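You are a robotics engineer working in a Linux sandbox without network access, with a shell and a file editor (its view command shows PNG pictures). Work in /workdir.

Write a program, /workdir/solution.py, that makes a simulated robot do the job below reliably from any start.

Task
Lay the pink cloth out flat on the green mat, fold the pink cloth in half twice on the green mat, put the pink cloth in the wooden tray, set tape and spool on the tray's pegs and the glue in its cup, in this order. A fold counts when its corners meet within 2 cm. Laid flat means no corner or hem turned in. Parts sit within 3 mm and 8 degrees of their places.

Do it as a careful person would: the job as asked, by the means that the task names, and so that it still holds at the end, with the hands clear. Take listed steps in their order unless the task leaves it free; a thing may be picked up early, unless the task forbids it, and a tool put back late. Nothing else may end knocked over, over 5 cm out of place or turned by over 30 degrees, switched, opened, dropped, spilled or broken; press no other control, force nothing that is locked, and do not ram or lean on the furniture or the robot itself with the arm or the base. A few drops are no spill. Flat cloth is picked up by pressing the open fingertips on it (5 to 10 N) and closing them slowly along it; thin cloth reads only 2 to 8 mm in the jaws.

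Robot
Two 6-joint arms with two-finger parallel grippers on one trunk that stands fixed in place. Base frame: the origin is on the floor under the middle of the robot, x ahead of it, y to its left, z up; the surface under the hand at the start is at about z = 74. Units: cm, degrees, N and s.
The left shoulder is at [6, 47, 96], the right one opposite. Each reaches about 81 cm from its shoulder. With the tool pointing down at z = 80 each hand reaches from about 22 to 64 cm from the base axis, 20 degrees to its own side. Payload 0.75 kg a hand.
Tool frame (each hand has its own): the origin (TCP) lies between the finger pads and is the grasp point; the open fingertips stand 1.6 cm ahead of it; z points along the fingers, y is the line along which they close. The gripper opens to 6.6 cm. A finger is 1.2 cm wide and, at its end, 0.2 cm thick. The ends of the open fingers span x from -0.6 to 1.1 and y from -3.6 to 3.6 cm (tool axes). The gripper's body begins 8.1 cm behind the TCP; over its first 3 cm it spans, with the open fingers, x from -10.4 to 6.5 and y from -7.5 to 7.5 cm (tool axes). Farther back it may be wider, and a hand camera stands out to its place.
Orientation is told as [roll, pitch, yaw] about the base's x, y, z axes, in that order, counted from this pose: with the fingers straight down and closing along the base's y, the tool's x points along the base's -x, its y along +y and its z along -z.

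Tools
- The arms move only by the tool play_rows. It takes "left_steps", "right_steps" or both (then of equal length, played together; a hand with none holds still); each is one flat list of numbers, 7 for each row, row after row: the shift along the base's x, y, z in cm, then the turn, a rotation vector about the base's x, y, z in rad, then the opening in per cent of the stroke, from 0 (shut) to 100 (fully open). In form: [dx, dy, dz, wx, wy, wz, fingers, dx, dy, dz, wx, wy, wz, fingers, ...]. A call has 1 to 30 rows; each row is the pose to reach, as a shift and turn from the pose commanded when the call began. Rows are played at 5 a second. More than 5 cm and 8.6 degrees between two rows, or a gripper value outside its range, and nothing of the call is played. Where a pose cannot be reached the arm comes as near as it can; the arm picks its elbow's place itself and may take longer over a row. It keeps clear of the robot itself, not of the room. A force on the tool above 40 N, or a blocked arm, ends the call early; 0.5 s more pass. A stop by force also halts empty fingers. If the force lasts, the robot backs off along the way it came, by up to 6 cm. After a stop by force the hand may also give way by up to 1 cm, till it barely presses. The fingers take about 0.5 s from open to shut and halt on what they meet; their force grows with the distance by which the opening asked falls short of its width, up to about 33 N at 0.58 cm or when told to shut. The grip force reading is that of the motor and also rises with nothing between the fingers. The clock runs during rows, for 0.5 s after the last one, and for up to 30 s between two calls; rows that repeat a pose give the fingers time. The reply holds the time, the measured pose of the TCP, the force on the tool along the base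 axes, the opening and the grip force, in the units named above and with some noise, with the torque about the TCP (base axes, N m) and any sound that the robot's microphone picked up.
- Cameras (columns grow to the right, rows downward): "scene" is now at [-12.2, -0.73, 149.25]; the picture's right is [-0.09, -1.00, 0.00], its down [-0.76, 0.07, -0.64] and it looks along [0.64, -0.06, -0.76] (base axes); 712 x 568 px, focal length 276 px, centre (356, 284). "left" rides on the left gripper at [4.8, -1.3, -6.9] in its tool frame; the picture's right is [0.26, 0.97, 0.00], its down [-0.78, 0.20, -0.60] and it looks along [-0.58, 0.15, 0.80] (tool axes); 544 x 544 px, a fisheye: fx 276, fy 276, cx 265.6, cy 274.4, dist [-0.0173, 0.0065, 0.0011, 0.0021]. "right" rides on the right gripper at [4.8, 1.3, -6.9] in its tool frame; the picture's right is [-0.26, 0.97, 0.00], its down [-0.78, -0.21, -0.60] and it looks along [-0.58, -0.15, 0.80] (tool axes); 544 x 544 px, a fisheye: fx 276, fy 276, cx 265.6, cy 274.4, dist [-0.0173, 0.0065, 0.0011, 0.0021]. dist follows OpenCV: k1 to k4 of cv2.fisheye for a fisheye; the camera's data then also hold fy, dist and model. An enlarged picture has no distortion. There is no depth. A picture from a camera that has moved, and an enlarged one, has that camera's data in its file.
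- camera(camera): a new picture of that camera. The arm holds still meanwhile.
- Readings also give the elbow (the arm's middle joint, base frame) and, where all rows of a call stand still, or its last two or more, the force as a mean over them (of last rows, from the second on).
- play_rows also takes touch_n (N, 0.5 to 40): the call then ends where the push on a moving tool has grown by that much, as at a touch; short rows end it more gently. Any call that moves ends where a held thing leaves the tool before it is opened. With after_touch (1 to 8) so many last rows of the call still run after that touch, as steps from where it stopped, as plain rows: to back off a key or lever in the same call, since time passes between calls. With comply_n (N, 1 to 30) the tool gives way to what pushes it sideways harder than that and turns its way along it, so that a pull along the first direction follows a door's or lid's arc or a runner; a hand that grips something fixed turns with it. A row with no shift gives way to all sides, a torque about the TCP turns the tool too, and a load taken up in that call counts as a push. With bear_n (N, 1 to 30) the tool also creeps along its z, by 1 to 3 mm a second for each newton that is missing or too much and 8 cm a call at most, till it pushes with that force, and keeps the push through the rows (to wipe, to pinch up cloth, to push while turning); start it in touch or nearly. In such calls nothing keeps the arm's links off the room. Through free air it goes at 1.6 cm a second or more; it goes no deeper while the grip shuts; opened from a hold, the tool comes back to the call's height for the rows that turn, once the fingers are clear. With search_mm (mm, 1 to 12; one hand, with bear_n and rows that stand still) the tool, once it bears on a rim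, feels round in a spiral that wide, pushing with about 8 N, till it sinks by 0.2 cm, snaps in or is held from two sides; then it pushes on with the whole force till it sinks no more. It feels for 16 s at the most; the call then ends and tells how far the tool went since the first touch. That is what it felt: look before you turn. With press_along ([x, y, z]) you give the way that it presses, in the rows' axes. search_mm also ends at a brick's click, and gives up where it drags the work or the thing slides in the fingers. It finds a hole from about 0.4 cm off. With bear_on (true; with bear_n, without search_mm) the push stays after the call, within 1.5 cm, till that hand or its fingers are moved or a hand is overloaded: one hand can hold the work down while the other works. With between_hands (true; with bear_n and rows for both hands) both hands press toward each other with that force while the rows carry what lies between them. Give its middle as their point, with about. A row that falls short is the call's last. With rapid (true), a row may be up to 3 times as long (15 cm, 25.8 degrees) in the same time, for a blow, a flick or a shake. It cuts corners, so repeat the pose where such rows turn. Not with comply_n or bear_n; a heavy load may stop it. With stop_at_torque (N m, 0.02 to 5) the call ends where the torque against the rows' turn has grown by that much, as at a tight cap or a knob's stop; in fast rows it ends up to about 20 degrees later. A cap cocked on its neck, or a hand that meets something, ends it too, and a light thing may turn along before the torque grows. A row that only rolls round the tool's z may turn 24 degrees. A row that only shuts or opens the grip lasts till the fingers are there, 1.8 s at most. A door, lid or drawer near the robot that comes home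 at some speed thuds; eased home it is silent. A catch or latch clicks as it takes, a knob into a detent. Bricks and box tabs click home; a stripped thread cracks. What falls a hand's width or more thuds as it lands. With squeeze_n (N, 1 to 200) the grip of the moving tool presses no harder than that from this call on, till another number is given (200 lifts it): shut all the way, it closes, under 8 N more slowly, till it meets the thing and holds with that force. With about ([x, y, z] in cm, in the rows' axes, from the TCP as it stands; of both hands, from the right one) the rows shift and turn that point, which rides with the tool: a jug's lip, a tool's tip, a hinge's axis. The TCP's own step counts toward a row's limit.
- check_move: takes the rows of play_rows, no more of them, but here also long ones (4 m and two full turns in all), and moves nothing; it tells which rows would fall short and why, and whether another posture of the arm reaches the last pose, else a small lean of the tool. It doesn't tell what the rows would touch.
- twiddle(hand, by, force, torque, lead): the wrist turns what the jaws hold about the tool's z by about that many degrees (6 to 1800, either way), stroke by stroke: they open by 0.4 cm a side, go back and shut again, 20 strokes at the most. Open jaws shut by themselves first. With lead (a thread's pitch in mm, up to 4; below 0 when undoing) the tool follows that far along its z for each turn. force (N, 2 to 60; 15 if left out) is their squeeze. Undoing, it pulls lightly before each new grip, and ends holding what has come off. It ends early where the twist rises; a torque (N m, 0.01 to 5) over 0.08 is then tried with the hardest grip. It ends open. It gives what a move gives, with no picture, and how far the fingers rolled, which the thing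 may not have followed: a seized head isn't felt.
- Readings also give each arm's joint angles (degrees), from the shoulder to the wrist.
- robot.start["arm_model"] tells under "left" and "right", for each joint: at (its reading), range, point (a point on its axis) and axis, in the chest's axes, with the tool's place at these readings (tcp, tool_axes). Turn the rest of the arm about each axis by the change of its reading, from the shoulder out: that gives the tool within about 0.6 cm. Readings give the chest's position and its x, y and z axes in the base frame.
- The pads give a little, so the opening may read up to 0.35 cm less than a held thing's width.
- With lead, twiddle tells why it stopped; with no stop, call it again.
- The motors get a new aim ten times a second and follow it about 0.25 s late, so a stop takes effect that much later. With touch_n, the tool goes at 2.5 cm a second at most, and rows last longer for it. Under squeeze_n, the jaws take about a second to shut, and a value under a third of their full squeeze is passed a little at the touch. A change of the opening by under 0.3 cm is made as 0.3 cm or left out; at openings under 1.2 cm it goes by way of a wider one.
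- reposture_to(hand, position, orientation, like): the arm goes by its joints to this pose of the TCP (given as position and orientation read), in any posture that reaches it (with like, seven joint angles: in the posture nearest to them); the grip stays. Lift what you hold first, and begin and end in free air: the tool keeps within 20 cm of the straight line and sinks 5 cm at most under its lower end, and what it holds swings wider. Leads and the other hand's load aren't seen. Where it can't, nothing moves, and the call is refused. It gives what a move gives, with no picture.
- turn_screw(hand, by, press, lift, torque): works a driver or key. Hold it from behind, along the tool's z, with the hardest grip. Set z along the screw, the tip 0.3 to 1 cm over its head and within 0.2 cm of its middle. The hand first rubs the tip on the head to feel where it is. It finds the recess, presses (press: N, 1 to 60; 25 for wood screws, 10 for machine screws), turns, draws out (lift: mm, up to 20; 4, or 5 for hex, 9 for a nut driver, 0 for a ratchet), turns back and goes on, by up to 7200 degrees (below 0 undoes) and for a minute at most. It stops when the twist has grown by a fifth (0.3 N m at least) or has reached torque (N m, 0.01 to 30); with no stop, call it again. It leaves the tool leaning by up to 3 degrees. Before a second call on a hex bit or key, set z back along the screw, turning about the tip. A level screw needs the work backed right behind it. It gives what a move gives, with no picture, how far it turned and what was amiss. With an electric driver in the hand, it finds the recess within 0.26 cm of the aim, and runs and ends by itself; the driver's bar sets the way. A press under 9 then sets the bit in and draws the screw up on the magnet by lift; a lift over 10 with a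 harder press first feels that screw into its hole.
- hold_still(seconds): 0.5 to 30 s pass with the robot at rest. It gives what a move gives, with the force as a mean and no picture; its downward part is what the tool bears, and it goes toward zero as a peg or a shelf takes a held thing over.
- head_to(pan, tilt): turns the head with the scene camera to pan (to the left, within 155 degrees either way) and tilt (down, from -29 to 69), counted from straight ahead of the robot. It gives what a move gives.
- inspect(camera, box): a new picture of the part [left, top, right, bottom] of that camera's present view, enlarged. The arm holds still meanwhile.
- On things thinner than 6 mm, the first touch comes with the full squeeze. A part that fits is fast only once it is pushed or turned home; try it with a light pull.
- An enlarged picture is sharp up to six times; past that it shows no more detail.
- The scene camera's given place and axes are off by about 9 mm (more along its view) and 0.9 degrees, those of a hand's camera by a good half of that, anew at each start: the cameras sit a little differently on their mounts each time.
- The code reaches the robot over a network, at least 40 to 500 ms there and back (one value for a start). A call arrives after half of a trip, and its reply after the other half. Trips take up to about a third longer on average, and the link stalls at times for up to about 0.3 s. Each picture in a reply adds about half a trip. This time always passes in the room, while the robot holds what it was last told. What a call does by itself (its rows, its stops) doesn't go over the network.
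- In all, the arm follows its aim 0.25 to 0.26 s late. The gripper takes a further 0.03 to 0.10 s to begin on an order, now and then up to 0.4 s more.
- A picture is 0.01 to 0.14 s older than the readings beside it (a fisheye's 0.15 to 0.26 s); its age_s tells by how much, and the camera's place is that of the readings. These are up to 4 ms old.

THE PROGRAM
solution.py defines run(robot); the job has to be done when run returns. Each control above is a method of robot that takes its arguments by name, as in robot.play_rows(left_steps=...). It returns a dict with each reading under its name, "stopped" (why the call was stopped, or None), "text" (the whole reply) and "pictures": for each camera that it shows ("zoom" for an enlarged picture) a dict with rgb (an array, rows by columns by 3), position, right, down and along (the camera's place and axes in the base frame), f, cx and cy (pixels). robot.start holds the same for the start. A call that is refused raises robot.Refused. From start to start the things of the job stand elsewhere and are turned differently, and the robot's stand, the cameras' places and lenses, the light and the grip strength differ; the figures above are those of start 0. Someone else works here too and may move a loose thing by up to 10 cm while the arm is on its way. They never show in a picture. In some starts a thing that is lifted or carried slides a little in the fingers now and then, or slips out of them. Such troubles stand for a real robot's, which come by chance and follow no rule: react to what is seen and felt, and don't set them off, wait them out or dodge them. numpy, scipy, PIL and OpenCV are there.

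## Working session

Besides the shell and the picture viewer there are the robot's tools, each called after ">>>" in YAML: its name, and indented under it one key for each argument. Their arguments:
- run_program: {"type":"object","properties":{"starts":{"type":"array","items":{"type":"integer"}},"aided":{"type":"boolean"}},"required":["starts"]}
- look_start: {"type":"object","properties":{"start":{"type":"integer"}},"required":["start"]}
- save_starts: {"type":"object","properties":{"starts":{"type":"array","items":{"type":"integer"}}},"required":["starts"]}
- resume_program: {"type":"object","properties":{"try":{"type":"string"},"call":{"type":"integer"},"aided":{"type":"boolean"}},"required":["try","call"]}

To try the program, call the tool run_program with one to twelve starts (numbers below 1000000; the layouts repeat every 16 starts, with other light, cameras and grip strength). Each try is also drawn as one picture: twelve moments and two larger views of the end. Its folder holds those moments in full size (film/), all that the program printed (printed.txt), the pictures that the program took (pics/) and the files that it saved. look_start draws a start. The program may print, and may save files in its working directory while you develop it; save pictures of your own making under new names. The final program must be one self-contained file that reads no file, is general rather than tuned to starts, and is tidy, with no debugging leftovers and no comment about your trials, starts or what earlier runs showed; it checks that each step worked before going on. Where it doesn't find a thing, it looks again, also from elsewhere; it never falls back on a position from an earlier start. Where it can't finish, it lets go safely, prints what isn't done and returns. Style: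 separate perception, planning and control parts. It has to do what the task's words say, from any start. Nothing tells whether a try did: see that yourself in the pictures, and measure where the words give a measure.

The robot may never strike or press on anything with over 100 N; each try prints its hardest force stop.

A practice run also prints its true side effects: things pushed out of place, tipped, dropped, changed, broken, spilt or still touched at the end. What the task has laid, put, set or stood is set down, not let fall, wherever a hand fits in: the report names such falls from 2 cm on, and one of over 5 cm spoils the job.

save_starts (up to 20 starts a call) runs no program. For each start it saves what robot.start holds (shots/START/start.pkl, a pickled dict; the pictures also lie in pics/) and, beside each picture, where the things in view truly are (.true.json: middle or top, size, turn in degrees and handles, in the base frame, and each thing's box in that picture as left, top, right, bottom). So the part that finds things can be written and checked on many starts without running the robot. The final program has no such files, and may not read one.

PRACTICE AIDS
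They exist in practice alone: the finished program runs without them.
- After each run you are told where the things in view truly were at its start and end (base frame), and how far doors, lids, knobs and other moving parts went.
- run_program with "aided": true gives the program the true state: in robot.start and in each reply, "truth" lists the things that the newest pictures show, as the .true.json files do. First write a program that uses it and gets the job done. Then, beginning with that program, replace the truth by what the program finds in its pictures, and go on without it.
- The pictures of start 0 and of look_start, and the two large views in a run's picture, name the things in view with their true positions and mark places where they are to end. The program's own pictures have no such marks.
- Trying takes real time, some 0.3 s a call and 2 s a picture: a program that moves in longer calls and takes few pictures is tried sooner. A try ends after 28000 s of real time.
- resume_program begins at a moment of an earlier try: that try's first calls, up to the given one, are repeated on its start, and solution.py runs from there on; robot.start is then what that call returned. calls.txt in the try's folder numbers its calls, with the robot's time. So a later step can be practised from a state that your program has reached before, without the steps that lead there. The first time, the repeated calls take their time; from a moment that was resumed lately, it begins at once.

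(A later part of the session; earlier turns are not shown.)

```bash
cd /workdir; cat src/60_control.py
```

```text
# ======================================================================== control

class Rig:
    """Moves the hands in true coordinates and takes calibrated pictures."""

    def __init__(self, robot):
        self.robot, self.reply = robot, robot.start
        self.arms = {side: Arm(side, robot.start) for side in SIDES}
        self.lag = {side: np.zeros(6) for side in SIDES}
        self.opening = {side: STROKE for side in SIDES}
        self.empty = {side: 0.0 for side in SIDES}
        self.aim = {}
        for side, arm in self.arms.items():
            p, R = arm.read_pose(robot.start)
            self.aim[side] = Place(p + R @ TIPS, bearing(-R[:, 0]))
        self.scene = self.given_scene = View(robot.start["pictures"]["scene"])
        self.mat = None

    # ---- readings

    def joints(self, side):
        arm = self.arms[side]
        return arm.inverse(*arm.read_pose(self.reply))

    def pose(self, side):
        return self.arms[side].true_pose(self.joints(side))

    def place(self, side):
        return self.aim[side]._replace(p=self.tips(side))

    def tips(self, side):
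        p, R = self.pose(side)
        return p + R @ TIPS

    def width(self, side):
        return self.reply[side + "_width"]

    # ---- pictures

    def scene_view(self, points):
        """An enlarged picture of the scene camera that shows these points."""
        pixels = self.scene.pixels(points)
        size = np.array(self.scene.rgb.shape[1::-1])
        box = np.r_[np.clip(pixels.min(0), 0, size - 20), np.clip(pixels.max(0), 20, size)]
        reply = self.robot.inspect(camera="scene", box=[int(v) for v in box])
        return View(reply["pictures"]["zoom"]).posed(self.scene.p, self.scene.R)

    def table_view(self, centre, half, height=5.0):
        half = np.broadcast_to(half, 2)
        return self.scene_view([at(centre[:2] + half * [i, j], z) for i in (-1, 1) for j in (-1, 1)
                                for z in (TABLE_Z, TABLE_Z + height)])

    def hand_view(self, side, learn=False):
        """A hand camera's picture; with learn, the mat in it also refines the arm's model."""
        arm = self.arms[side]
        view = View(self.robot.camera(camera=side)["pictures"][side])
        if learn:
            guess = arm.corrected(view)
            located = locate_on_mat(guess, self.mat)
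            if located and (len(arm.sightings) < 3 or norm(located.p - guess.p) < 1.0):
                if len(arm.tip_rays) < 5 and self.width(side) > STROKE - 0.1:
                    arm.learn_fingertips(view)
                arm.learn(view, located)
        return arm.corrected(view)

    def find_tray(self, park=True):
        """The tray's frame; it stands to the right of the mat."""
        centre = self.mat.to_base([0.0, -38.0])
        for half in ((28.0, 30.0), (36.0, 42.0)):
            tray = find_tray(self.table_view(centre, half, 10.0), centre)
            if tray is not None:
                return tray
            if park:
                self.go("right", self.rest_place("right").moved([-6.0, -14.0, 6.0]))
        raise Trouble("the tray is not in view")

    # ---- motion

    def _leg(self, starts, ends, speed):
        """Joint readings for the rows of one straight leg, the same number for each hand."""
        spins = {s: [self.arms[s].spin(e.p, e.heading) for e in (starts[s], ends[s])] for s in ends}
        size = max(max(norm(ends[s].p - starts[s].p), abs(spins[s][1] - spins[s][0]) / 3,
                       norm(np.subtract(ends[s][2:], starts[s][2:])) / 3) for s in ends)
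        shares = np.linspace(0.0, 1.0, 2 + int(size / 1.5))
        tracks, effort = {}, np.full(len(shares) - 1, 1e-6)
        for side, end in ends.items():
            arm, start, track = self.arms[side], starts[side], []
            for u in shares:
                p = start.p + u * (end.p - start.p)
                heading = arm.azimuth(p) + np.interp(u, (0, 1), spins[side])
                lean = start[2:] + u * np.subtract(end[2:], start[2:])
                track.append(arm.joints_for(Place(p, heading, *lean)))
            tracks[side] = np.unwrap(track, axis=0)
            p, R = arm.forward(tracks[side])
            turns = np.linalg.norm(turn_vector(R[1:] @ R[:-1].transpose(0, 2, 1)), axis=1)
            effort = np.max([effort, np.linalg.norm(np.diff(p, axis=0), axis=1) / speed, np.degrees(turns) / 6.8], 0)
        run = np.r_[0.0, np.cumsum(effort)]
        marks = np.linspace(0.0, run[-1], math.ceil(run[-1]) + 1)
        return {s: np.array([np.interp(marks, run, joint) for joint in t.T]).T for s, t in tracks.items()}

    def _commands(self, side, track):
        """Commanded joints for a track, led ahead of it by each joint's friction band."""
        now = self.joints(side)
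        fade = np.clip(1.0 - np.arange(len(track)) / min(len(track) - 1, 6), 0.0, 1.0)[:, None]
        track = track + fade * (now - track[0])
        lags, anchor = [self.lag[side]], now.copy()
        for q in track[1:]:
            moves = np.abs(q - anchor) > 0.001
            lags.append(np.where(moves, np.sign(q - anchor) * Arm.FRICTION, lags[-1]))
            anchor[moves] = q[moves]
        self.lag[side] = lags[-1]
        return track + np.array(lags)

    def follow(self, paths, speed=3.6, settle=0, opening=None, may_stop=False, **options):
        """Moves one or both hands through lists of places; speed is in cm a row."""
        starts, legs = {side: self.place(side) for side in paths}, []
        for ends in zip(*paths.values()):
            ends = dict(zip(paths, ends))
            legs.append(self._leg(starts, ends, speed))
            starts = ends
        poses = {}
        for side in paths:
            track = np.vstack([legs[0][side][:1]] + [leg[side][1:] for leg in legs])
            poses[side] = self._commands(side, track)
            self.aim[side] = starts[side]
            if opening is not None:
                self.opening[side] = opening
        while self._too_long(poses).any():
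            gaps = np.nonzero(self._too_long(poses))[0]
            poses = {s: np.insert(q, gaps + 1, (q[gaps] + q[gaps + 1]) / 2, 0) for s, q in poses.items()}
        poses = {s: self.arms[s].forward(np.vstack([q] + [q[-1:]] * settle)) for s, q in poses.items()}
        count = len(next(iter(poses.values()))[0]) - 1
        bounds = np.linspace(0, count, math.ceil(count / 30) + 1).round().astype(int)
        for first, last in zip(bounds[:-1], bounds[1:]):
            rows = {side: np.c_[p[first + 1:last + 1] - p[first], turn_vector(R[first + 1:last + 1] @ R[first].T),
                                np.full(last - first, self.opening[side])] for side, (p, R) in poses.items()}
            stopped = self.play(rows, **options)
            if stopped:
                for side in paths:
                    self.lag[side] = np.zeros(6)
                    self.aim[side] = self.place(side)._replace(heading=bearing(self.pose(side)[1][:, 1]) - 90.0)
                if may_stop:
                    return stopped
                raise Trouble(stopped)
        return None

    def _too_long(self, commands):
        long = False
        for side, q in commands.items():
            p, R = self.arms[side].forward(q)
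            turns = np.linalg.norm(turn_vector(R[1:] @ R[:-1].transpose(0, 2, 1)), axis=1)
            long = long | (np.linalg.norm(np.diff(p, axis=0), axis=1) > 4.9) | (np.degrees(turns) > 8.4)
        return long

    def play(self, rows, **options):
        """Plays rows whose last column is the opening in cm; returns why it stopped, if it did."""
        scale = [1, 1, 1, 1, 1, 1, 100.0 / STROKE]
        steps = {side + "_steps": [round(float(v), 5) for v in (np.asarray(r) * scale).ravel()]
                 for side, r in rows.items()}
        self.reply = self.robot.play_rows(**steps, **options)
        return self.reply["stopped"]

    def go(self, side, *places, **options):
        return self.follow({side: places}, **options)

    def reach(self, side, place, tolerance, tries=3, speed=2.0):
        """Goes to a place and corrects until the hand is there."""
        for _ in range(tries):
            if norm(self.tips(side) - place.p) < tolerance:
                break
            self.go(side, place, settle=1, speed=speed)

    def home_in(self, side, place, tolerance):
        """Comes down to a place the same way each time, so that the joints' friction repeats, till it is met."""
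        back = 0.8 * toward(self.arms[side].azimuth(place.p) + 140.0)
        via = place.moved(at(back, 1.0))._replace(roll=place.roll + 1.5)
        for _ in range(4):
            self.go(side, via, place, speed=0.7, settle=1)
            if norm(self.tips(side) - place.p) < tolerance:
                break

    def sink(self, side, depth, **options):
        """Goes slowly straight down, with no allowance for joints that turn round."""
        depths = np.linspace(0.0, depth, 2 + int(depth / 0.2))[1:]
        return self.play({side: [[0, 0, -d, 0, 0, 0, self.opening[side]] for d in depths]}, **options)

    def fingers(self, sides, *openings, **options):
        """Works the fingers through these openings while the hands stand still."""
        for side in sides:
            self.opening[side] = openings[-1]
        return self.play({side: [[0, 0, 0, 0, 0, 0, w] for w in openings] for side in sides}, **options)

    def rest_place(self, side):
        p = at(self.arms[side].shoulder[:2] + 27.0 * toward(-SIGN[side] * 8.0), 102.0)
        return Place(p, self.arms[side].azimuth(p))

    def park(self, *sides):
        """Lifts open hands and takes them out of the scene camera's way."""
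        raised = {s: self.place(s).at_height(max(self.tips(s)[2], 86.0)) for s in sides}
        self.follow({s: [raised[s], self.rest_place(s)] for s in sides})

    def look_closely(self, spots):
        """Pictures of the hand cameras, each from where it sees its spot clear of the fingers."""
        paths = {}
        for side, spot in spots.items():
            above = spot.moved(self.arms[side].rotation(spot.moved(9.0 * UP)) @ [-3.5, 0.0, -9.5])
            now = self.place(side)
            level = max(above.p[2], TABLE_Z + 12.0)
            paths[side] = [now.at_height(max(now.p[2], level)), above.at_height(level + 1.0), above]
        self.follow(paths, opening=STROKE, settle=2)
        return {side: self.hand_view(side, learn=True) for side in spots}

    def clear_of_fingers(self, side, view, points):
        """Which points a hand's camera sees well, on its own side of the fingertips."""
        p, R = self.pose(side)
        normal = np.cross(R[:, 1], p + R @ [TIP_CORNER_X + 0.4, 0.0, TIP_AHEAD] - view.p)
        rays = points - view.p
        ahead = rays @ view.R[:, 2] / np.linalg.norm(rays, axis=-1)
        return (rays @ normal * (normal @ R[:, 0]) > 0) & (ahead > math.cos(0.92))

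    def press(self, slides, force, opening=None):
        """Presses the fingertips on the table; then the hands slide along it while the fingers go to this opening."""
        steps = 2 if max(map(norm, slides.values())) < 0.1 else 7
        shares = np.r_[np.zeros(12), np.linspace(0.0, 1.0, steps + 1)[1:], np.ones(2 if steps > 2 else 0)]
        rows = {}
        for side, slide in slides.items():
            before = self.opening[side]
            self.opening[side] = before if opening is None else opening
            widths = before + shares * (self.opening[side] - before)
            rows[side] = np.c_[np.outer(shares, slide), np.zeros((len(shares), 4)), widths]
        return self.play(rows, bear_n=force, press_along=[0, 0, -1])

    def pinch(self, pinches, force=6.0, exact=False):
        """Presses the open fingertips on the cloth and shuts them along it.

        With exact, the hands first set down again until the fingertips stand just where they should.
        """
        above = {}
        for side, pinch in pinches.items():
            radial = pinch.middle - self.arms[side].shoulder[:2]
            drift = unit(radial) * np.interp(norm(radial), (30.0, 48.0), (0.0, 0.35))
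            above[side] = pinch.place.moved(at(-drift, 0.6))
            self.opening[side] = pinch.width
        for _ in range(4):
            self.follow({s: [p.moved(3.0 * UP), p] for s, p in above.items()}, speed=2.0, settle=1)
            if not exact:
                for side, place in above.items():
                    self.reach(side, place, 0.4, tries=1)
                break
            self.press({side: np.zeros(2) for side in above}, force)
            misses = {side: (self.tips(side) - pinches[side].place.p)[:2] for side in above}
            above = {side: place.moved(at(-0.85 * misses[side], 0.0)) for side, place in above.items()
                     if norm(misses[side]) > 0.45 or abs(misses[side] @ toward(place.heading + 90.0)) > 0.15}
            if not above:
                break
        self.press({side: pinch.slide for side, pinch in pinches.items()}, force, 0.0)

    def holds(self, side):
        return self.opening[side] == 0.0 and self.width(side) > self.empty[side] + 0.105

    def let_go_safely(self):
        """Lowers what the hands hold until it is borne, opens them and takes them away."""
        try:
            for side in SIDES:
                if self.holds(side):
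                    self.go(side, self.place(side).at_height(TABLE_Z + 1.5), speed=1.0, touch_n=8.0, may_stop=True)
            self.fingers(SIDES, STROKE)
            self.park(*SIDES)
        except (Trouble, self.robot.Refused) as trouble:
            print("could not take the hands away:", trouble)

    # ---- calibration

    def calibrate(self):
        """Ties the scene camera and both arms to the mat, whose lines give true poses."""
        self.follow({side: [self.rest_place(side)] for side in SIDES}, opening=0.0, settle=3)
        self.empty = {side: self.width(side) for side in SIDES}
        self.scene = self.given_scene = View(self.robot.camera(camera="scene")["pictures"]["scene"])
        mat = find_mat(self.scene)
        if mat is None:
            raise Trouble("the mat is not in view")
        view = self.table_view(mat.origin, MAT_HALF + 4.0, 0.0)
        mat = find_mat(view) or mat
        fit = fit_grid(view, mat.yaw, rough=False)
        if fit is not None:
            R, phase, height = fit
            view = view.posed(at(view.p, MAT_Z + height), turn("z", mat.yaw) @ R)
            mat = mat._replace(origin=(find_mat(view) or mat).origin)
            mat = mat._replace(origin=mat.to_base(wrap(mat.to_local(view.p) - phase, 2.0)))
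            self.scene = self.scene.posed(view.p, view.R)
        self.mat = mat
        near = ((-15, 16, 86, 0), (-14, 17, 82, 55), (6, 17, 83, -10), (-3, 4, 84, -35))
        turns = {"left": (0, 1, 2, 3), "right": (3, 2, 1, 0)}
        for step in range(4):
            paths = {}
            for side in SIDES:
                x, y, z, spin = near[turns[side][step]]
                p = at(mat.to_base([x, SIGN[side] * y]), z)
                paths[side] = [Place(p, self.arms[side].azimuth(p) + SIGN[side] * spin)]
            self.follow(paths, opening=STROKE, settle=2)
            for side in SIDES:
                self.hand_view(side, learn=True)
        if min(len(arm.sightings) for arm in self.arms.values()) < 2:
            raise Trouble("the hand cameras do not see the mat")
```

```bash
cd /workdir; cat src/70_spread.py
```

```text
# ======================================================================== the job: cloth

class ClothHands:
    """Finds the cloth, pinches it up and lets go of it."""

    def __init__(self, rig):
        self.rig = rig
        self.grips = {}

    def holding(self):
        return [side for side in SIDES if self.rig.holds(side)]

    def look(self):
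        """The cloth's outline; where it is missing or cut off, the free hands leave and the view widens."""
        rig, centre = self.rig, np.array([47.0, 12.0])
        outline = find_cloth(rig.table_view(centre, (27.0, 48.0)), centre, 60.0)
        if outline is None or np.abs(outline.points - centre)[:, 1].max() > 47.0:
            rig.park(*[side for side in SIDES if side not in self.holding()])
            outline = find_cloth(rig.table_view(centre * [1, 0], (40.0, 75.0)), centre * [1, 0], 75.0)
        if outline is None:
            raise Trouble("the cloth is not in view")
        return outline

    def look_closely(self, outline, spots):
        """For each hand, the outline with the part about its spot as that hand's camera sees it."""
        views = self.rig.look_closely(spots)
        return {side: refine_cloth(outline, view, lambda p: self.rig.clear_of_fingers(side, view, p))
                for side, view in views.items()}

    def release(self, *sides, park=True):
        if sides:
            self.rig.fingers(sides, ALONG_HEMS.width)
            if park:
                self.rig.park(*sides)

    def put_down(self):
        """Lowers whatever the hands still hold, and lets go of it."""
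        rig, held = self.rig, self.holding()
        if any(rig.tips(side)[2] > MAT_Z + 5.0 for side in held):
            rig.follow({side: [rig.place(side).at_height(MAT_Z + 4.0)] for side in held}, may_stop=True)
        self.release(*SIDES)

    def lift(self, sides, height):
        """Lifts hands that have just shut on the cloth; tells whether they all hold it."""
        rig = self.rig
        rig.follow({side: [rig.place(side).moved(height * UP)] for side in sides}, speed=1.5, may_stop=True)
        return all(rig.holds(side) for side in sides)


class Pair:
    """Two grips on the cloth, which move like the ends of one bar so that the cloth is never twisted.

    The bar's way is the bearing from the right hand to the left one.
    """

    def __init__(self, rig):
        self.rig = rig
        left, right = (rig.tips(side)[:2] for side in SIDES)
        self.middle, self.way, self.span = (left + right) / 2, bearing(left - right), norm(left - right)
        self.headings = {side: rig.aim[side].heading - self.way for side in SIDES}
        self.tilts = {side: 0.0 for side in SIDES}
        self.square = 90.0 + rig.mat.yaw

    def has_ahead(self, outline):
        """Whether the cloth lies on the bar's right, which is ahead once the bar is square."""
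        return cross2(toward(self.way), outline.points.mean(0) - self.middle) < 0

    def places(self, middle, height, way=None, lean=(0.0, 0.0)):
        """The hands' places; lean is the level direction, in degrees long, in which the fingers are rolled."""
        way = self.square if way is None else way
        places = {}
        for side in SIDES:
            heading = self.headings[side] + way
            p = at(middle + SIGN[side] * toward(way) * self.span / 2, MAT_Z + height)
            places[side] = self.rig.arms[side].allowed(Place(p, heading, self.tilts[side], toward(heading + 90.0) @ lean))
        return places

    def follow(self, *steps, **options):
        self.rig.follow({side: [step[side] for step in steps] for side in SIDES}, **options)

    def hang(self, middle, height):
        """Lifts the cloth clear of the table and turns the bar square to the mat."""
        turning = wrap(self.square - self.way)
        steps = [self.places(self.middle + u * (middle - self.middle), np.interp(u, (0, 1), (12.0, height)),
                             self.way + u * turning) for u in (0.35, 0.7, 1.0)]
        self.follow({side: self.rig.place(side).moved(7.0 * UP) for side in SIDES}, *steps, settle=1)

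    def stretch(self, most):
        """Draws the hands apart until the cloth between them is taut, or this long."""
        rig = self.rig
        for side in 3 * SIDES:
            before = self.span
            if before > most - 1.0:
                break
            rig.fingers([side], *[0.0] * 10, bear_n=2.0, press_along=[0, SIGN[side], 0])
            self.span = norm(rig.tips("left") - rig.tips("right"))
            if self.span - before < 1.2:
                self.span -= 0.8
                break
        self.span = min(self.span, most)

    def lay(self, start, top, end):
        """Lowers the hanging cloth along a slope, so that it trails behind the hands."""
        back = unit(start - end)
        self.follow(self.places(start, top), settle=4)
        self.follow(self.places(start - 2.0 * back, top - 3.5), self.places(end + 10.0 * back, 6.5),
                    self.places(end, 2.5), speed=2.5)


class Spreader(ClothHands):
    """Opens the cloth out by hanging it from corners and laying it down as a trail."""

    def __init__(self, rig):
        super().__init__(rig)
        self.misses = 0          # pinches in a row that caught nothing
        self.trails = 0          # lays from one hand since the last fresh start
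        self.relays = 0          # lays from a hem since the last fresh start
        self.near_misses = 0     # lays that left the cloth nearly flat
        self.held_hem = None     # the bearing that the hem held last faces

    def run(self):
        """Works on the cloth until it lies flat on the mat; returns how it lies."""
        self.rig.park(*SIDES)
        for _ in range(45):
            try:
                held = self.holding()
                if len(held) == 1:
                    self.open_from_corner(held[0])
                elif held:
                    self.put_down()
                else:
                    sheet = Sheet(self.look(), self.rig.mat)
                    if self.is_flat(sheet):
                        return sheet
                    self.work_on(sheet.outline)
            except Trouble as trouble:
                print("spreading:", trouble)
                if len(self.holding()) == 1:
                    self.release(OTHER[self.holding()[0]])
                else:
                    self.put_down()
        raise Trouble("the cloth does not lie flat")

    def is_flat(self, sheet):
        """Every pinch leaves a crease, so that small flaws count for less after several lays."""
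        flaw, limit = sheet.flaw_as_open(), min(1.0 + 0.12 * self.near_misses, 1.5)
        self.near_misses += flaw < 2.0
        return flaw < limit and sheet.extent < MAT_HALF

    def work_on(self, outline):
        hems = share_hems(outline, self.rig.arms, self.held_hem)
        if hems and self.misses < 3 and self.relays < 4:
            self.lay_from_hem(outline, hems[self.misses // 2 % len(hems)])
        else:
            self.relays, self.trails, self.held_hem = 0, 0, None
            corners = heap_corners(outline)
            side = "left" if corners[0].xy[1] > 0 else "right"
            self.take_one_of(side, outline, corners, [ALONG_HEMS])

    def take(self, outline, corners, style):
        """Pinches up these corners, one a hand, where the hands' cameras find them; tells whether all are held."""
        arms = self.rig.arms
        pinches = {side: plan_pinch(arms[side], corner, style) for side, corner in corners.items()}
        spots = {side: pinches[side].place._replace(p=at(c.xy + c.inward, MAT_Z)) for side, c in corners.items()}
        for side, close in self.look_closely(outline, spots).items():
            corner = close and close.corner_like(corners[side])
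            if not corner:
                return False
            pinches[side] = plan_pinch(arms[side], corner, style) or pinches[side]
        self.rig.pinch(pinches)
        self.grips.update(pinches)
        return self.lift(pinches, 2.5)

    def take_one_of(self, side, outline, corners, styles):
        """Tries the corner and the style whose turn it is; after a miss the hand is taken away."""
        options = [(c, style) for c in corners for style in styles if plan_pinch(self.rig.arms[side], c, style)]
        if options:
            corner, style = options[self.misses % len(options)]
            if self.take(outline, {side: corner}, style):
                self.misses = 0
                return True
        self.misses += 1
        self.release(side)
        return False

    def trail(self, side):
        """Hangs the cloth from one hand and lays it down behind that hand."""
        rig, sign = self.rig, SIGN[side]
        top, low = np.array([27.0, -sign * 13.0, 121.0]), np.array([62.0, sign * 20.0, MAT_Z + 3.0])
        heading = bearing(top - low) + self.grips[side].swing
        top, low = (rig.arms[side].allowed(Place(p, heading)) for p in (top, low))
        rig.go(side, rig.place(side).at_height(max(rig.tips(side)[2], 100.0)), top, settle=3)
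        rig.go(side, low.moved(at(3.0 * unit((top.p - low.p)[:2]), 0.5)), low, speed=3.0)
        self.trails += 1

    def open_from_corner(self, keeper):
        """From one grip: a short trail passes its tip to the other hand, a long one leads to a whole hem."""
        rig, picker = self.rig, OTHER[keeper]
        self.trail(keeper)
        outline, grip = self.look(), rig.tips(keeper)[:2]
        tip = outline.farthest(lambda p: np.linalg.norm(p - grip, axis=1))
        if outline.depth(grip) < -12.0:
            self.release(keeper)
        elif norm(tip.xy - grip) < (CLOTH + 2.5, CLOTH - 1.0, CLOTH - 5.0)[min(self.trails, 3) - 1]:
            self.release(keeper)
            self.take_one_of(picker, outline, [tip], [AT_TIP, ALONG_HEMS])
        else:
            outline = self.join(picker, outline, lambda o: shoulders(o, grip, SIGN[keeper]), [ACROSS_EDGE])
            self.lay_from_side(keeper, outline)

    def join(self, picker, outline, find, styles):
        """The free hand takes one of the corners that find picks; returns the outline it was taken from."""
        self.misses = 0
        while not self.take_one_of(picker, outline, find(outline), styles):
            if self.misses > 2:
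                self.release(*SIDES)
                raise Trouble("the second hand found no hold")
            outline = self.look()
        return outline

    def lay_from_side(self, keeper, outline):
        """Lays the cloth from a corner and a point on a far hem, which bares the corner next to the held one."""
        rig, picker, pair = self.rig, OTHER[keeper], Pair(self.rig)
        if not pair.has_ahead(outline):
            y = 1.5 + SIGN[keeper] * (14.5 - pair.span / 2)
            pair.hang(np.array([30.0, y]), CLOTH + 3.0)
            pair.lay(np.array([26.0, y]), CLOTH + 3.0, np.array([64.0, y]))
            outline, grip, other = self.look(), rig.tips(keeper)[:2], rig.tips(picker)[:2]
            if any(ends["left"].xy[0] + ends["right"].xy[0] < 2 * (grip[0] - 22.0) for ends in share_hems(outline, rig.arms)):
                self.held_hem = 0.0
                self.release(*SIDES)
                return
            self.release(picker, park=False)
            outline = self.join(picker, outline, lambda o: trailing_corners(o, grip, other), [AT_TIP, ALONG_HEMS])
        self.lay_flat(outline)

    def lay_from_hem(self, outline, ends):
        if self.take(outline, ends, AT_TIP):
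            self.misses, self.relays = 0, self.relays + 1
            self.lay_flat(outline)
        else:
            self.misses += 1
            self.release(*SIDES)

    def lay_flat(self, outline):
        """Lays the cloth from one whole hem onto its place; the corners are let go while the hands draw outward."""
        rig, pair = self.rig, Pair(self.rig)
        ahead = 1.0 if pair.has_ahead(outline) else -1.0
        trail, middle = ahead * toward(rig.mat.yaw), spot_on_mat(rig.mat, (45.5, -2.0), CLOTH / 2)
        insets = np.array([self.grips[side].inset for side in SIDES])
        top = CLOTH - insets.min() + 2.5
        pair.headings = {side: self.grips[side].swing - ahead * (90.0 + SIGN[side] * 45.0) for side in SIDES}
        pair.hang(middle, top + 0.5)
        pair.stretch(CLOTH - insets.sum() + 0.5)
        start = np.array([74.0, middle[1] + 3.0] if ahead > 0 else [24.0, middle[1]])
        pair.lay(start, top, middle - trail * (CLOTH / 2 - insets.mean()))
        outward = {side: at(3.0 * (SIGN[side] * toward(pair.square) - trail), 0.0) for side in SIDES}
        pair.follow({side: rig.place(side).moved(outward[side]) for side in SIDES}, speed=1.1, opening=4.0)
        rig.park(*SIDES)
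        self.held_hem = bearing(-trail)
```

```bash
cd /workdir; cat src/75_fold.py src/95_job.py
```

```text
class Folder(ClothHands):
    """Folds the cloth by taking it up at both ends of the crease, so that its halves hang together."""
    HANG = CLOTH / 2 - 3.0       # from the fingertips to the hems
    HALF_WAY = 14.0              # from the first grip on the second crease to the other one

    def __init__(self, rig, patience):
        super().__init__(rig)
        self.patience = patience

    def checked(self, folds):
        sheet = Sheet(self.look(), self.rig.mat)
        if sheet.flaw_as_folded(folds) > self.patience or sheet.extent > MAT_HALF:
            raise Trouble(f"fold {folds} does not lie true")
        return sheet

    def take_edges(self, sheet, edges, inset, facing):
        """Pinches up the middles of these edges, one a hand, with the hands facing inward (1) or outward (-1)."""
        rig = self.rig
        pinches = {side: pinch_at(rig.arms[side], sheet.edge_middle(k) + inset * sheet.inwards[k],
                                  bearing(facing * sheet.inwards[k])) for side, k in edges.items()}
        if not all(pinches.values()):
            raise Trouble("the cloth is out of reach")
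        closer = self.look_closely(sheet.outline, {side: pinch.place for side, pinch in pinches.items()})
        if any(close is None or abs(close.depth(pinches[side].middle) - inset) > 1.0 for side, close in closer.items()):
            return False
        rig.pinch(pinches, exact=True)
        return self.lift(pinches, 1.5)

    def take_crease(self, sheet, edges, inset, facing):
        for _ in range(3):
            if self.take_edges(sheet, edges, inset, facing):
                return
            self.release(*edges)
            before, sheet = sheet, Sheet(self.look(), self.rig.mat)
            if np.abs(sheet.sides - before.sides).max() > 1.0:
                break
        raise Trouble("the crease could not be picked up")

    def lay(self, pair, way, end, back, drag):
        """Hangs the cloth up, and lays it down toward end, dragging it that far so that its layers lie taut."""
        rig, lean = self.rig, 28.0 * back
        pair.follow(pair.places(pair.middle, self.HANG + 3.8, pair.way),
                    pair.places(end + (self.HANG + drag) * back, self.HANG + 2.5, way), speed=2.5, settle=3)
        pair.follow(pair.places(end + (drag + 1.5) * back, 3.8, way, lean), pair.places(end, 1.1, way, lean),
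                    speed=2.0, settle=1)
        rig.fingers(SIDES, 2.5)
        pair.follow(*[{side: rig.place(side).moved(at(-2.5 * back, rise)) for side in SIDES} for rise in (2.5, 8.0)], speed=1.5)
        rig.park(*SIDES)

    def fold_once(self, sheet):
        """The crease runs from left to right and ends up on the far side."""
        mat = self.rig.mat
        self.take_crease(sheet, {"left": 0, "right": 2}, 1.6, 1.0)
        pair, ahead = Pair(self.rig), toward(mat.yaw)
        middle = spot_on_mat(mat, (40.5, -5.5), (CLOTH / 4, CLOTH / 2))
        self.lay(pair, pair.square, middle + ahead * (CLOTH / 4 - 1.5), -ahead, 6.0)
        return self.checked(1)

    def fold_again(self, strip):
        """The right hand lifts the middle of the first crease; the left one shuts on the ridge that this raises."""
        rig = self.rig
        self.take_crease(strip, {"right": 3}, 0.9, -1.0)
        rig.go("right", rig.place("right").at_height(MAT_Z + 6.0), speed=1.5, settle=2)
        grip = rig.tips("right")[:2]
        along = unit(Sheet(self.look(), rig.mat).middles[1] - grip)
        ridge = Place(at(grip + (self.HALF_WAY - 0.5) * along, MAT_Z + 0.8), bearing(-along), 28.0)
        rig.go("left", *[ridge.moved(at(3.0 * along, rise)) for rise in (14.0, 6.0)], opening=STROKE, settle=1)
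        rig.go("left", ridge, speed=1.5, settle=1)
        rig.reach("left", ridge, 0.25)
        if rig.fingers(["left"], *np.linspace(5.5, 0.0, 6), 0.0):
            rig.fingers(["left"], 0.0, 0.0)
        if len(self.holding()) < 2:
            raise Trouble("the ridge is not in both hands")
        pair = Pair(rig)
        pair.span, pair.tilts = self.HALF_WAY + 0.8, {side: rig.aim[side].tilt for side in SIDES}
        pair.follow(pair.places(pair.middle, 8.0, pair.way), speed=2.5)
        back = toward(70.0)
        middle = spot_on_mat(rig.mat, (42.5, -7.2), CLOTH / 3)
        self.lay(pair, 160.0, middle - back * (CLOTH / 4 - 1.5), back, 10.0)
        return self.checked(2)


class Stower(ClothHands):
    """Scoops up the folded cloth by its crease and draws it into the tray, with the right hand."""
    SIDE = "right"
    ROLL = 30.0

    def run(self, packet, patience):
        rig = self.rig
        for _ in range(4):
            tray = rig.find_tray()
            try:
                if self.scoop(packet):
                    self.draw_into(tray)
            except Trouble as trouble:
                print("stowing:", trouble)
            self.put_down()
            tray = rig.find_tray()
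            outline = find_cloth(rig.table_view(tray.origin, 22.0), tray.origin, 22.0, TRAY_Z + 0.4)
            if outline is not None and Sheet(outline, tray).extent < TRAY_HALF - 0.5:
                if Sheet(outline, tray).flaw_as_folded(2) < patience + 0.3:
                    return
            packet = Sheet(self.look(), rig.mat)
            if np.abs(tray.to_local(packet.outline.points)).max(1).min() < TRAY_HALF + 4.0:
                self.fetch(packet.outline, tray)
                break
            if packet.flaw_as_folded(2) > patience:
                break
        raise Trouble("the cloth does not lie folded in the tray")

    def scoop(self, packet):
        rig, side = self.rig, self.SIDE
        point, inward = packet.edge_middle(2), packet.inwards[2]
        place = scoop_place(rig.arms[side], point, inward, self.ROLL, 3.5)
        close = self.look_closely(packet.outline, {side: Place(at(point, MAT_Z), place.heading)})[side]
        if close is None or abs(close.depth(point)) > 1.0:
            return False
        rig.go(side, place.moved(6.0 * UP), place, opening=3.5, settle=2)
        rig.reach(side, place, 0.3, tries=1)
        rig.press({side: 4.2 * inward}, 2.0)
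        if rig.fingers([side], 2.0, 1.0, 0.0, 0.0):
            rig.fingers([side], 0.0, 0.0)
        return self.lift([side], 2.0)

    def draw_into(self, tray):
        """The cloth trails on the table and over the rim, so that its layers stay together."""
        rig, side = self.rig, self.SIDE

        def place(x, y, z):
            return Place(at(tray.to_base([x, y]), z), tray.yaw, 0.0, self.ROLL)

        high = MAT_Z + 7.0
        rig.go(side, rig.place(side).at_height(high), place(1.0, 25.0, high), speed=2.0)
        tray = fit_tray(rig.table_view(tray.to_base([-16.0, 0.0]), 20.0), tray) or rig.find_tray(park=False)
        rig.go(side, place(1.0, 13.0, high), speed=2.0)
        low = place(1.0, -7.25, TRAY_Z + 1.3)
        rig.go(side, place(1.0, -0.25, TRAY_Z + 4.8), low, speed=1.5, settle=1)
        rig.fingers([side], 2.0)
        rig.go(side, place(1.0, -9.25, TRAY_Z + 2.8), place(1.0, -10.75, TRAY_Z + 6.3), place(1.0, -10.75, TRAY_Z + 13.0),
               speed=1.0)

    def fetch(self, outline, tray):
        """Takes a cloth that lies badly in or by the tray back to the mat."""
        rig, side = self.rig, self.SIDE
        spots = np.mgrid[-7.0:7.1:1.0, -7.0:30.1:1.0].reshape(2, -1).T
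        spots = tray.to_base(spots[np.abs(spots[:, 1] - TRAY_HALF) > 5.0])
        spot = max(spots, key=outline.depth)
        pinch = pinch_at(rig.arms[side], spot, tray.yaw)
        if pinch is None or outline.depth(spot) < 0.0:
            return
        rig.go(side, pinch.place.moved(10.0 * UP))
        rig.pinch({side: pinch._replace(place=pinch.place.moved(0.6 * UP))})
        if self.lift([side], 28.0):
            over_mat = Place(at(rig.mat.origin, MAT_Z + 28.0), tray.yaw)
            rig.go(side, over_mat, over_mat.moved([0.0, -10.0, -24.0]), may_stop=True)
        self.put_down()


# ======================================================================== the whole job

def fold_and_stow(rig, todo):
    """Takes the cloth through its steps; where one fails, the cloth is spread out afresh."""
    steps = list(todo)
    for patience in (1.0, 1.1, 1.3, 1.6, 2.0):
        todo[:] = steps
        sheet = Spreader(rig).run()
        todo.pop(0)
        folder = Folder(rig, patience)
        try:
            packet = folder.fold_again(folder.fold_once(sheet))
            todo.pop(0)
            Stower(rig).run(packet, patience)
            todo.pop(0)
            return
        except Trouble as trouble:
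            print("starting over with the cloth:", trouble)
            folder.put_down()
    raise Trouble("the cloth keeps failing")


def run(robot):
    rig = Rig(robot)
    todo = ["lay the cloth out flat", "fold it twice", "put it in the tray", "set tape, spool and glue"]
    try:
        rig.calibrate()
        fold_and_stow(rig, todo)
        Setter(rig).run()
    except (Trouble, robot.Refused) as trouble:
        print(f"gave up ({trouble}); not done: {', '.join(todo)}")
        rig.let_go_safely()
```

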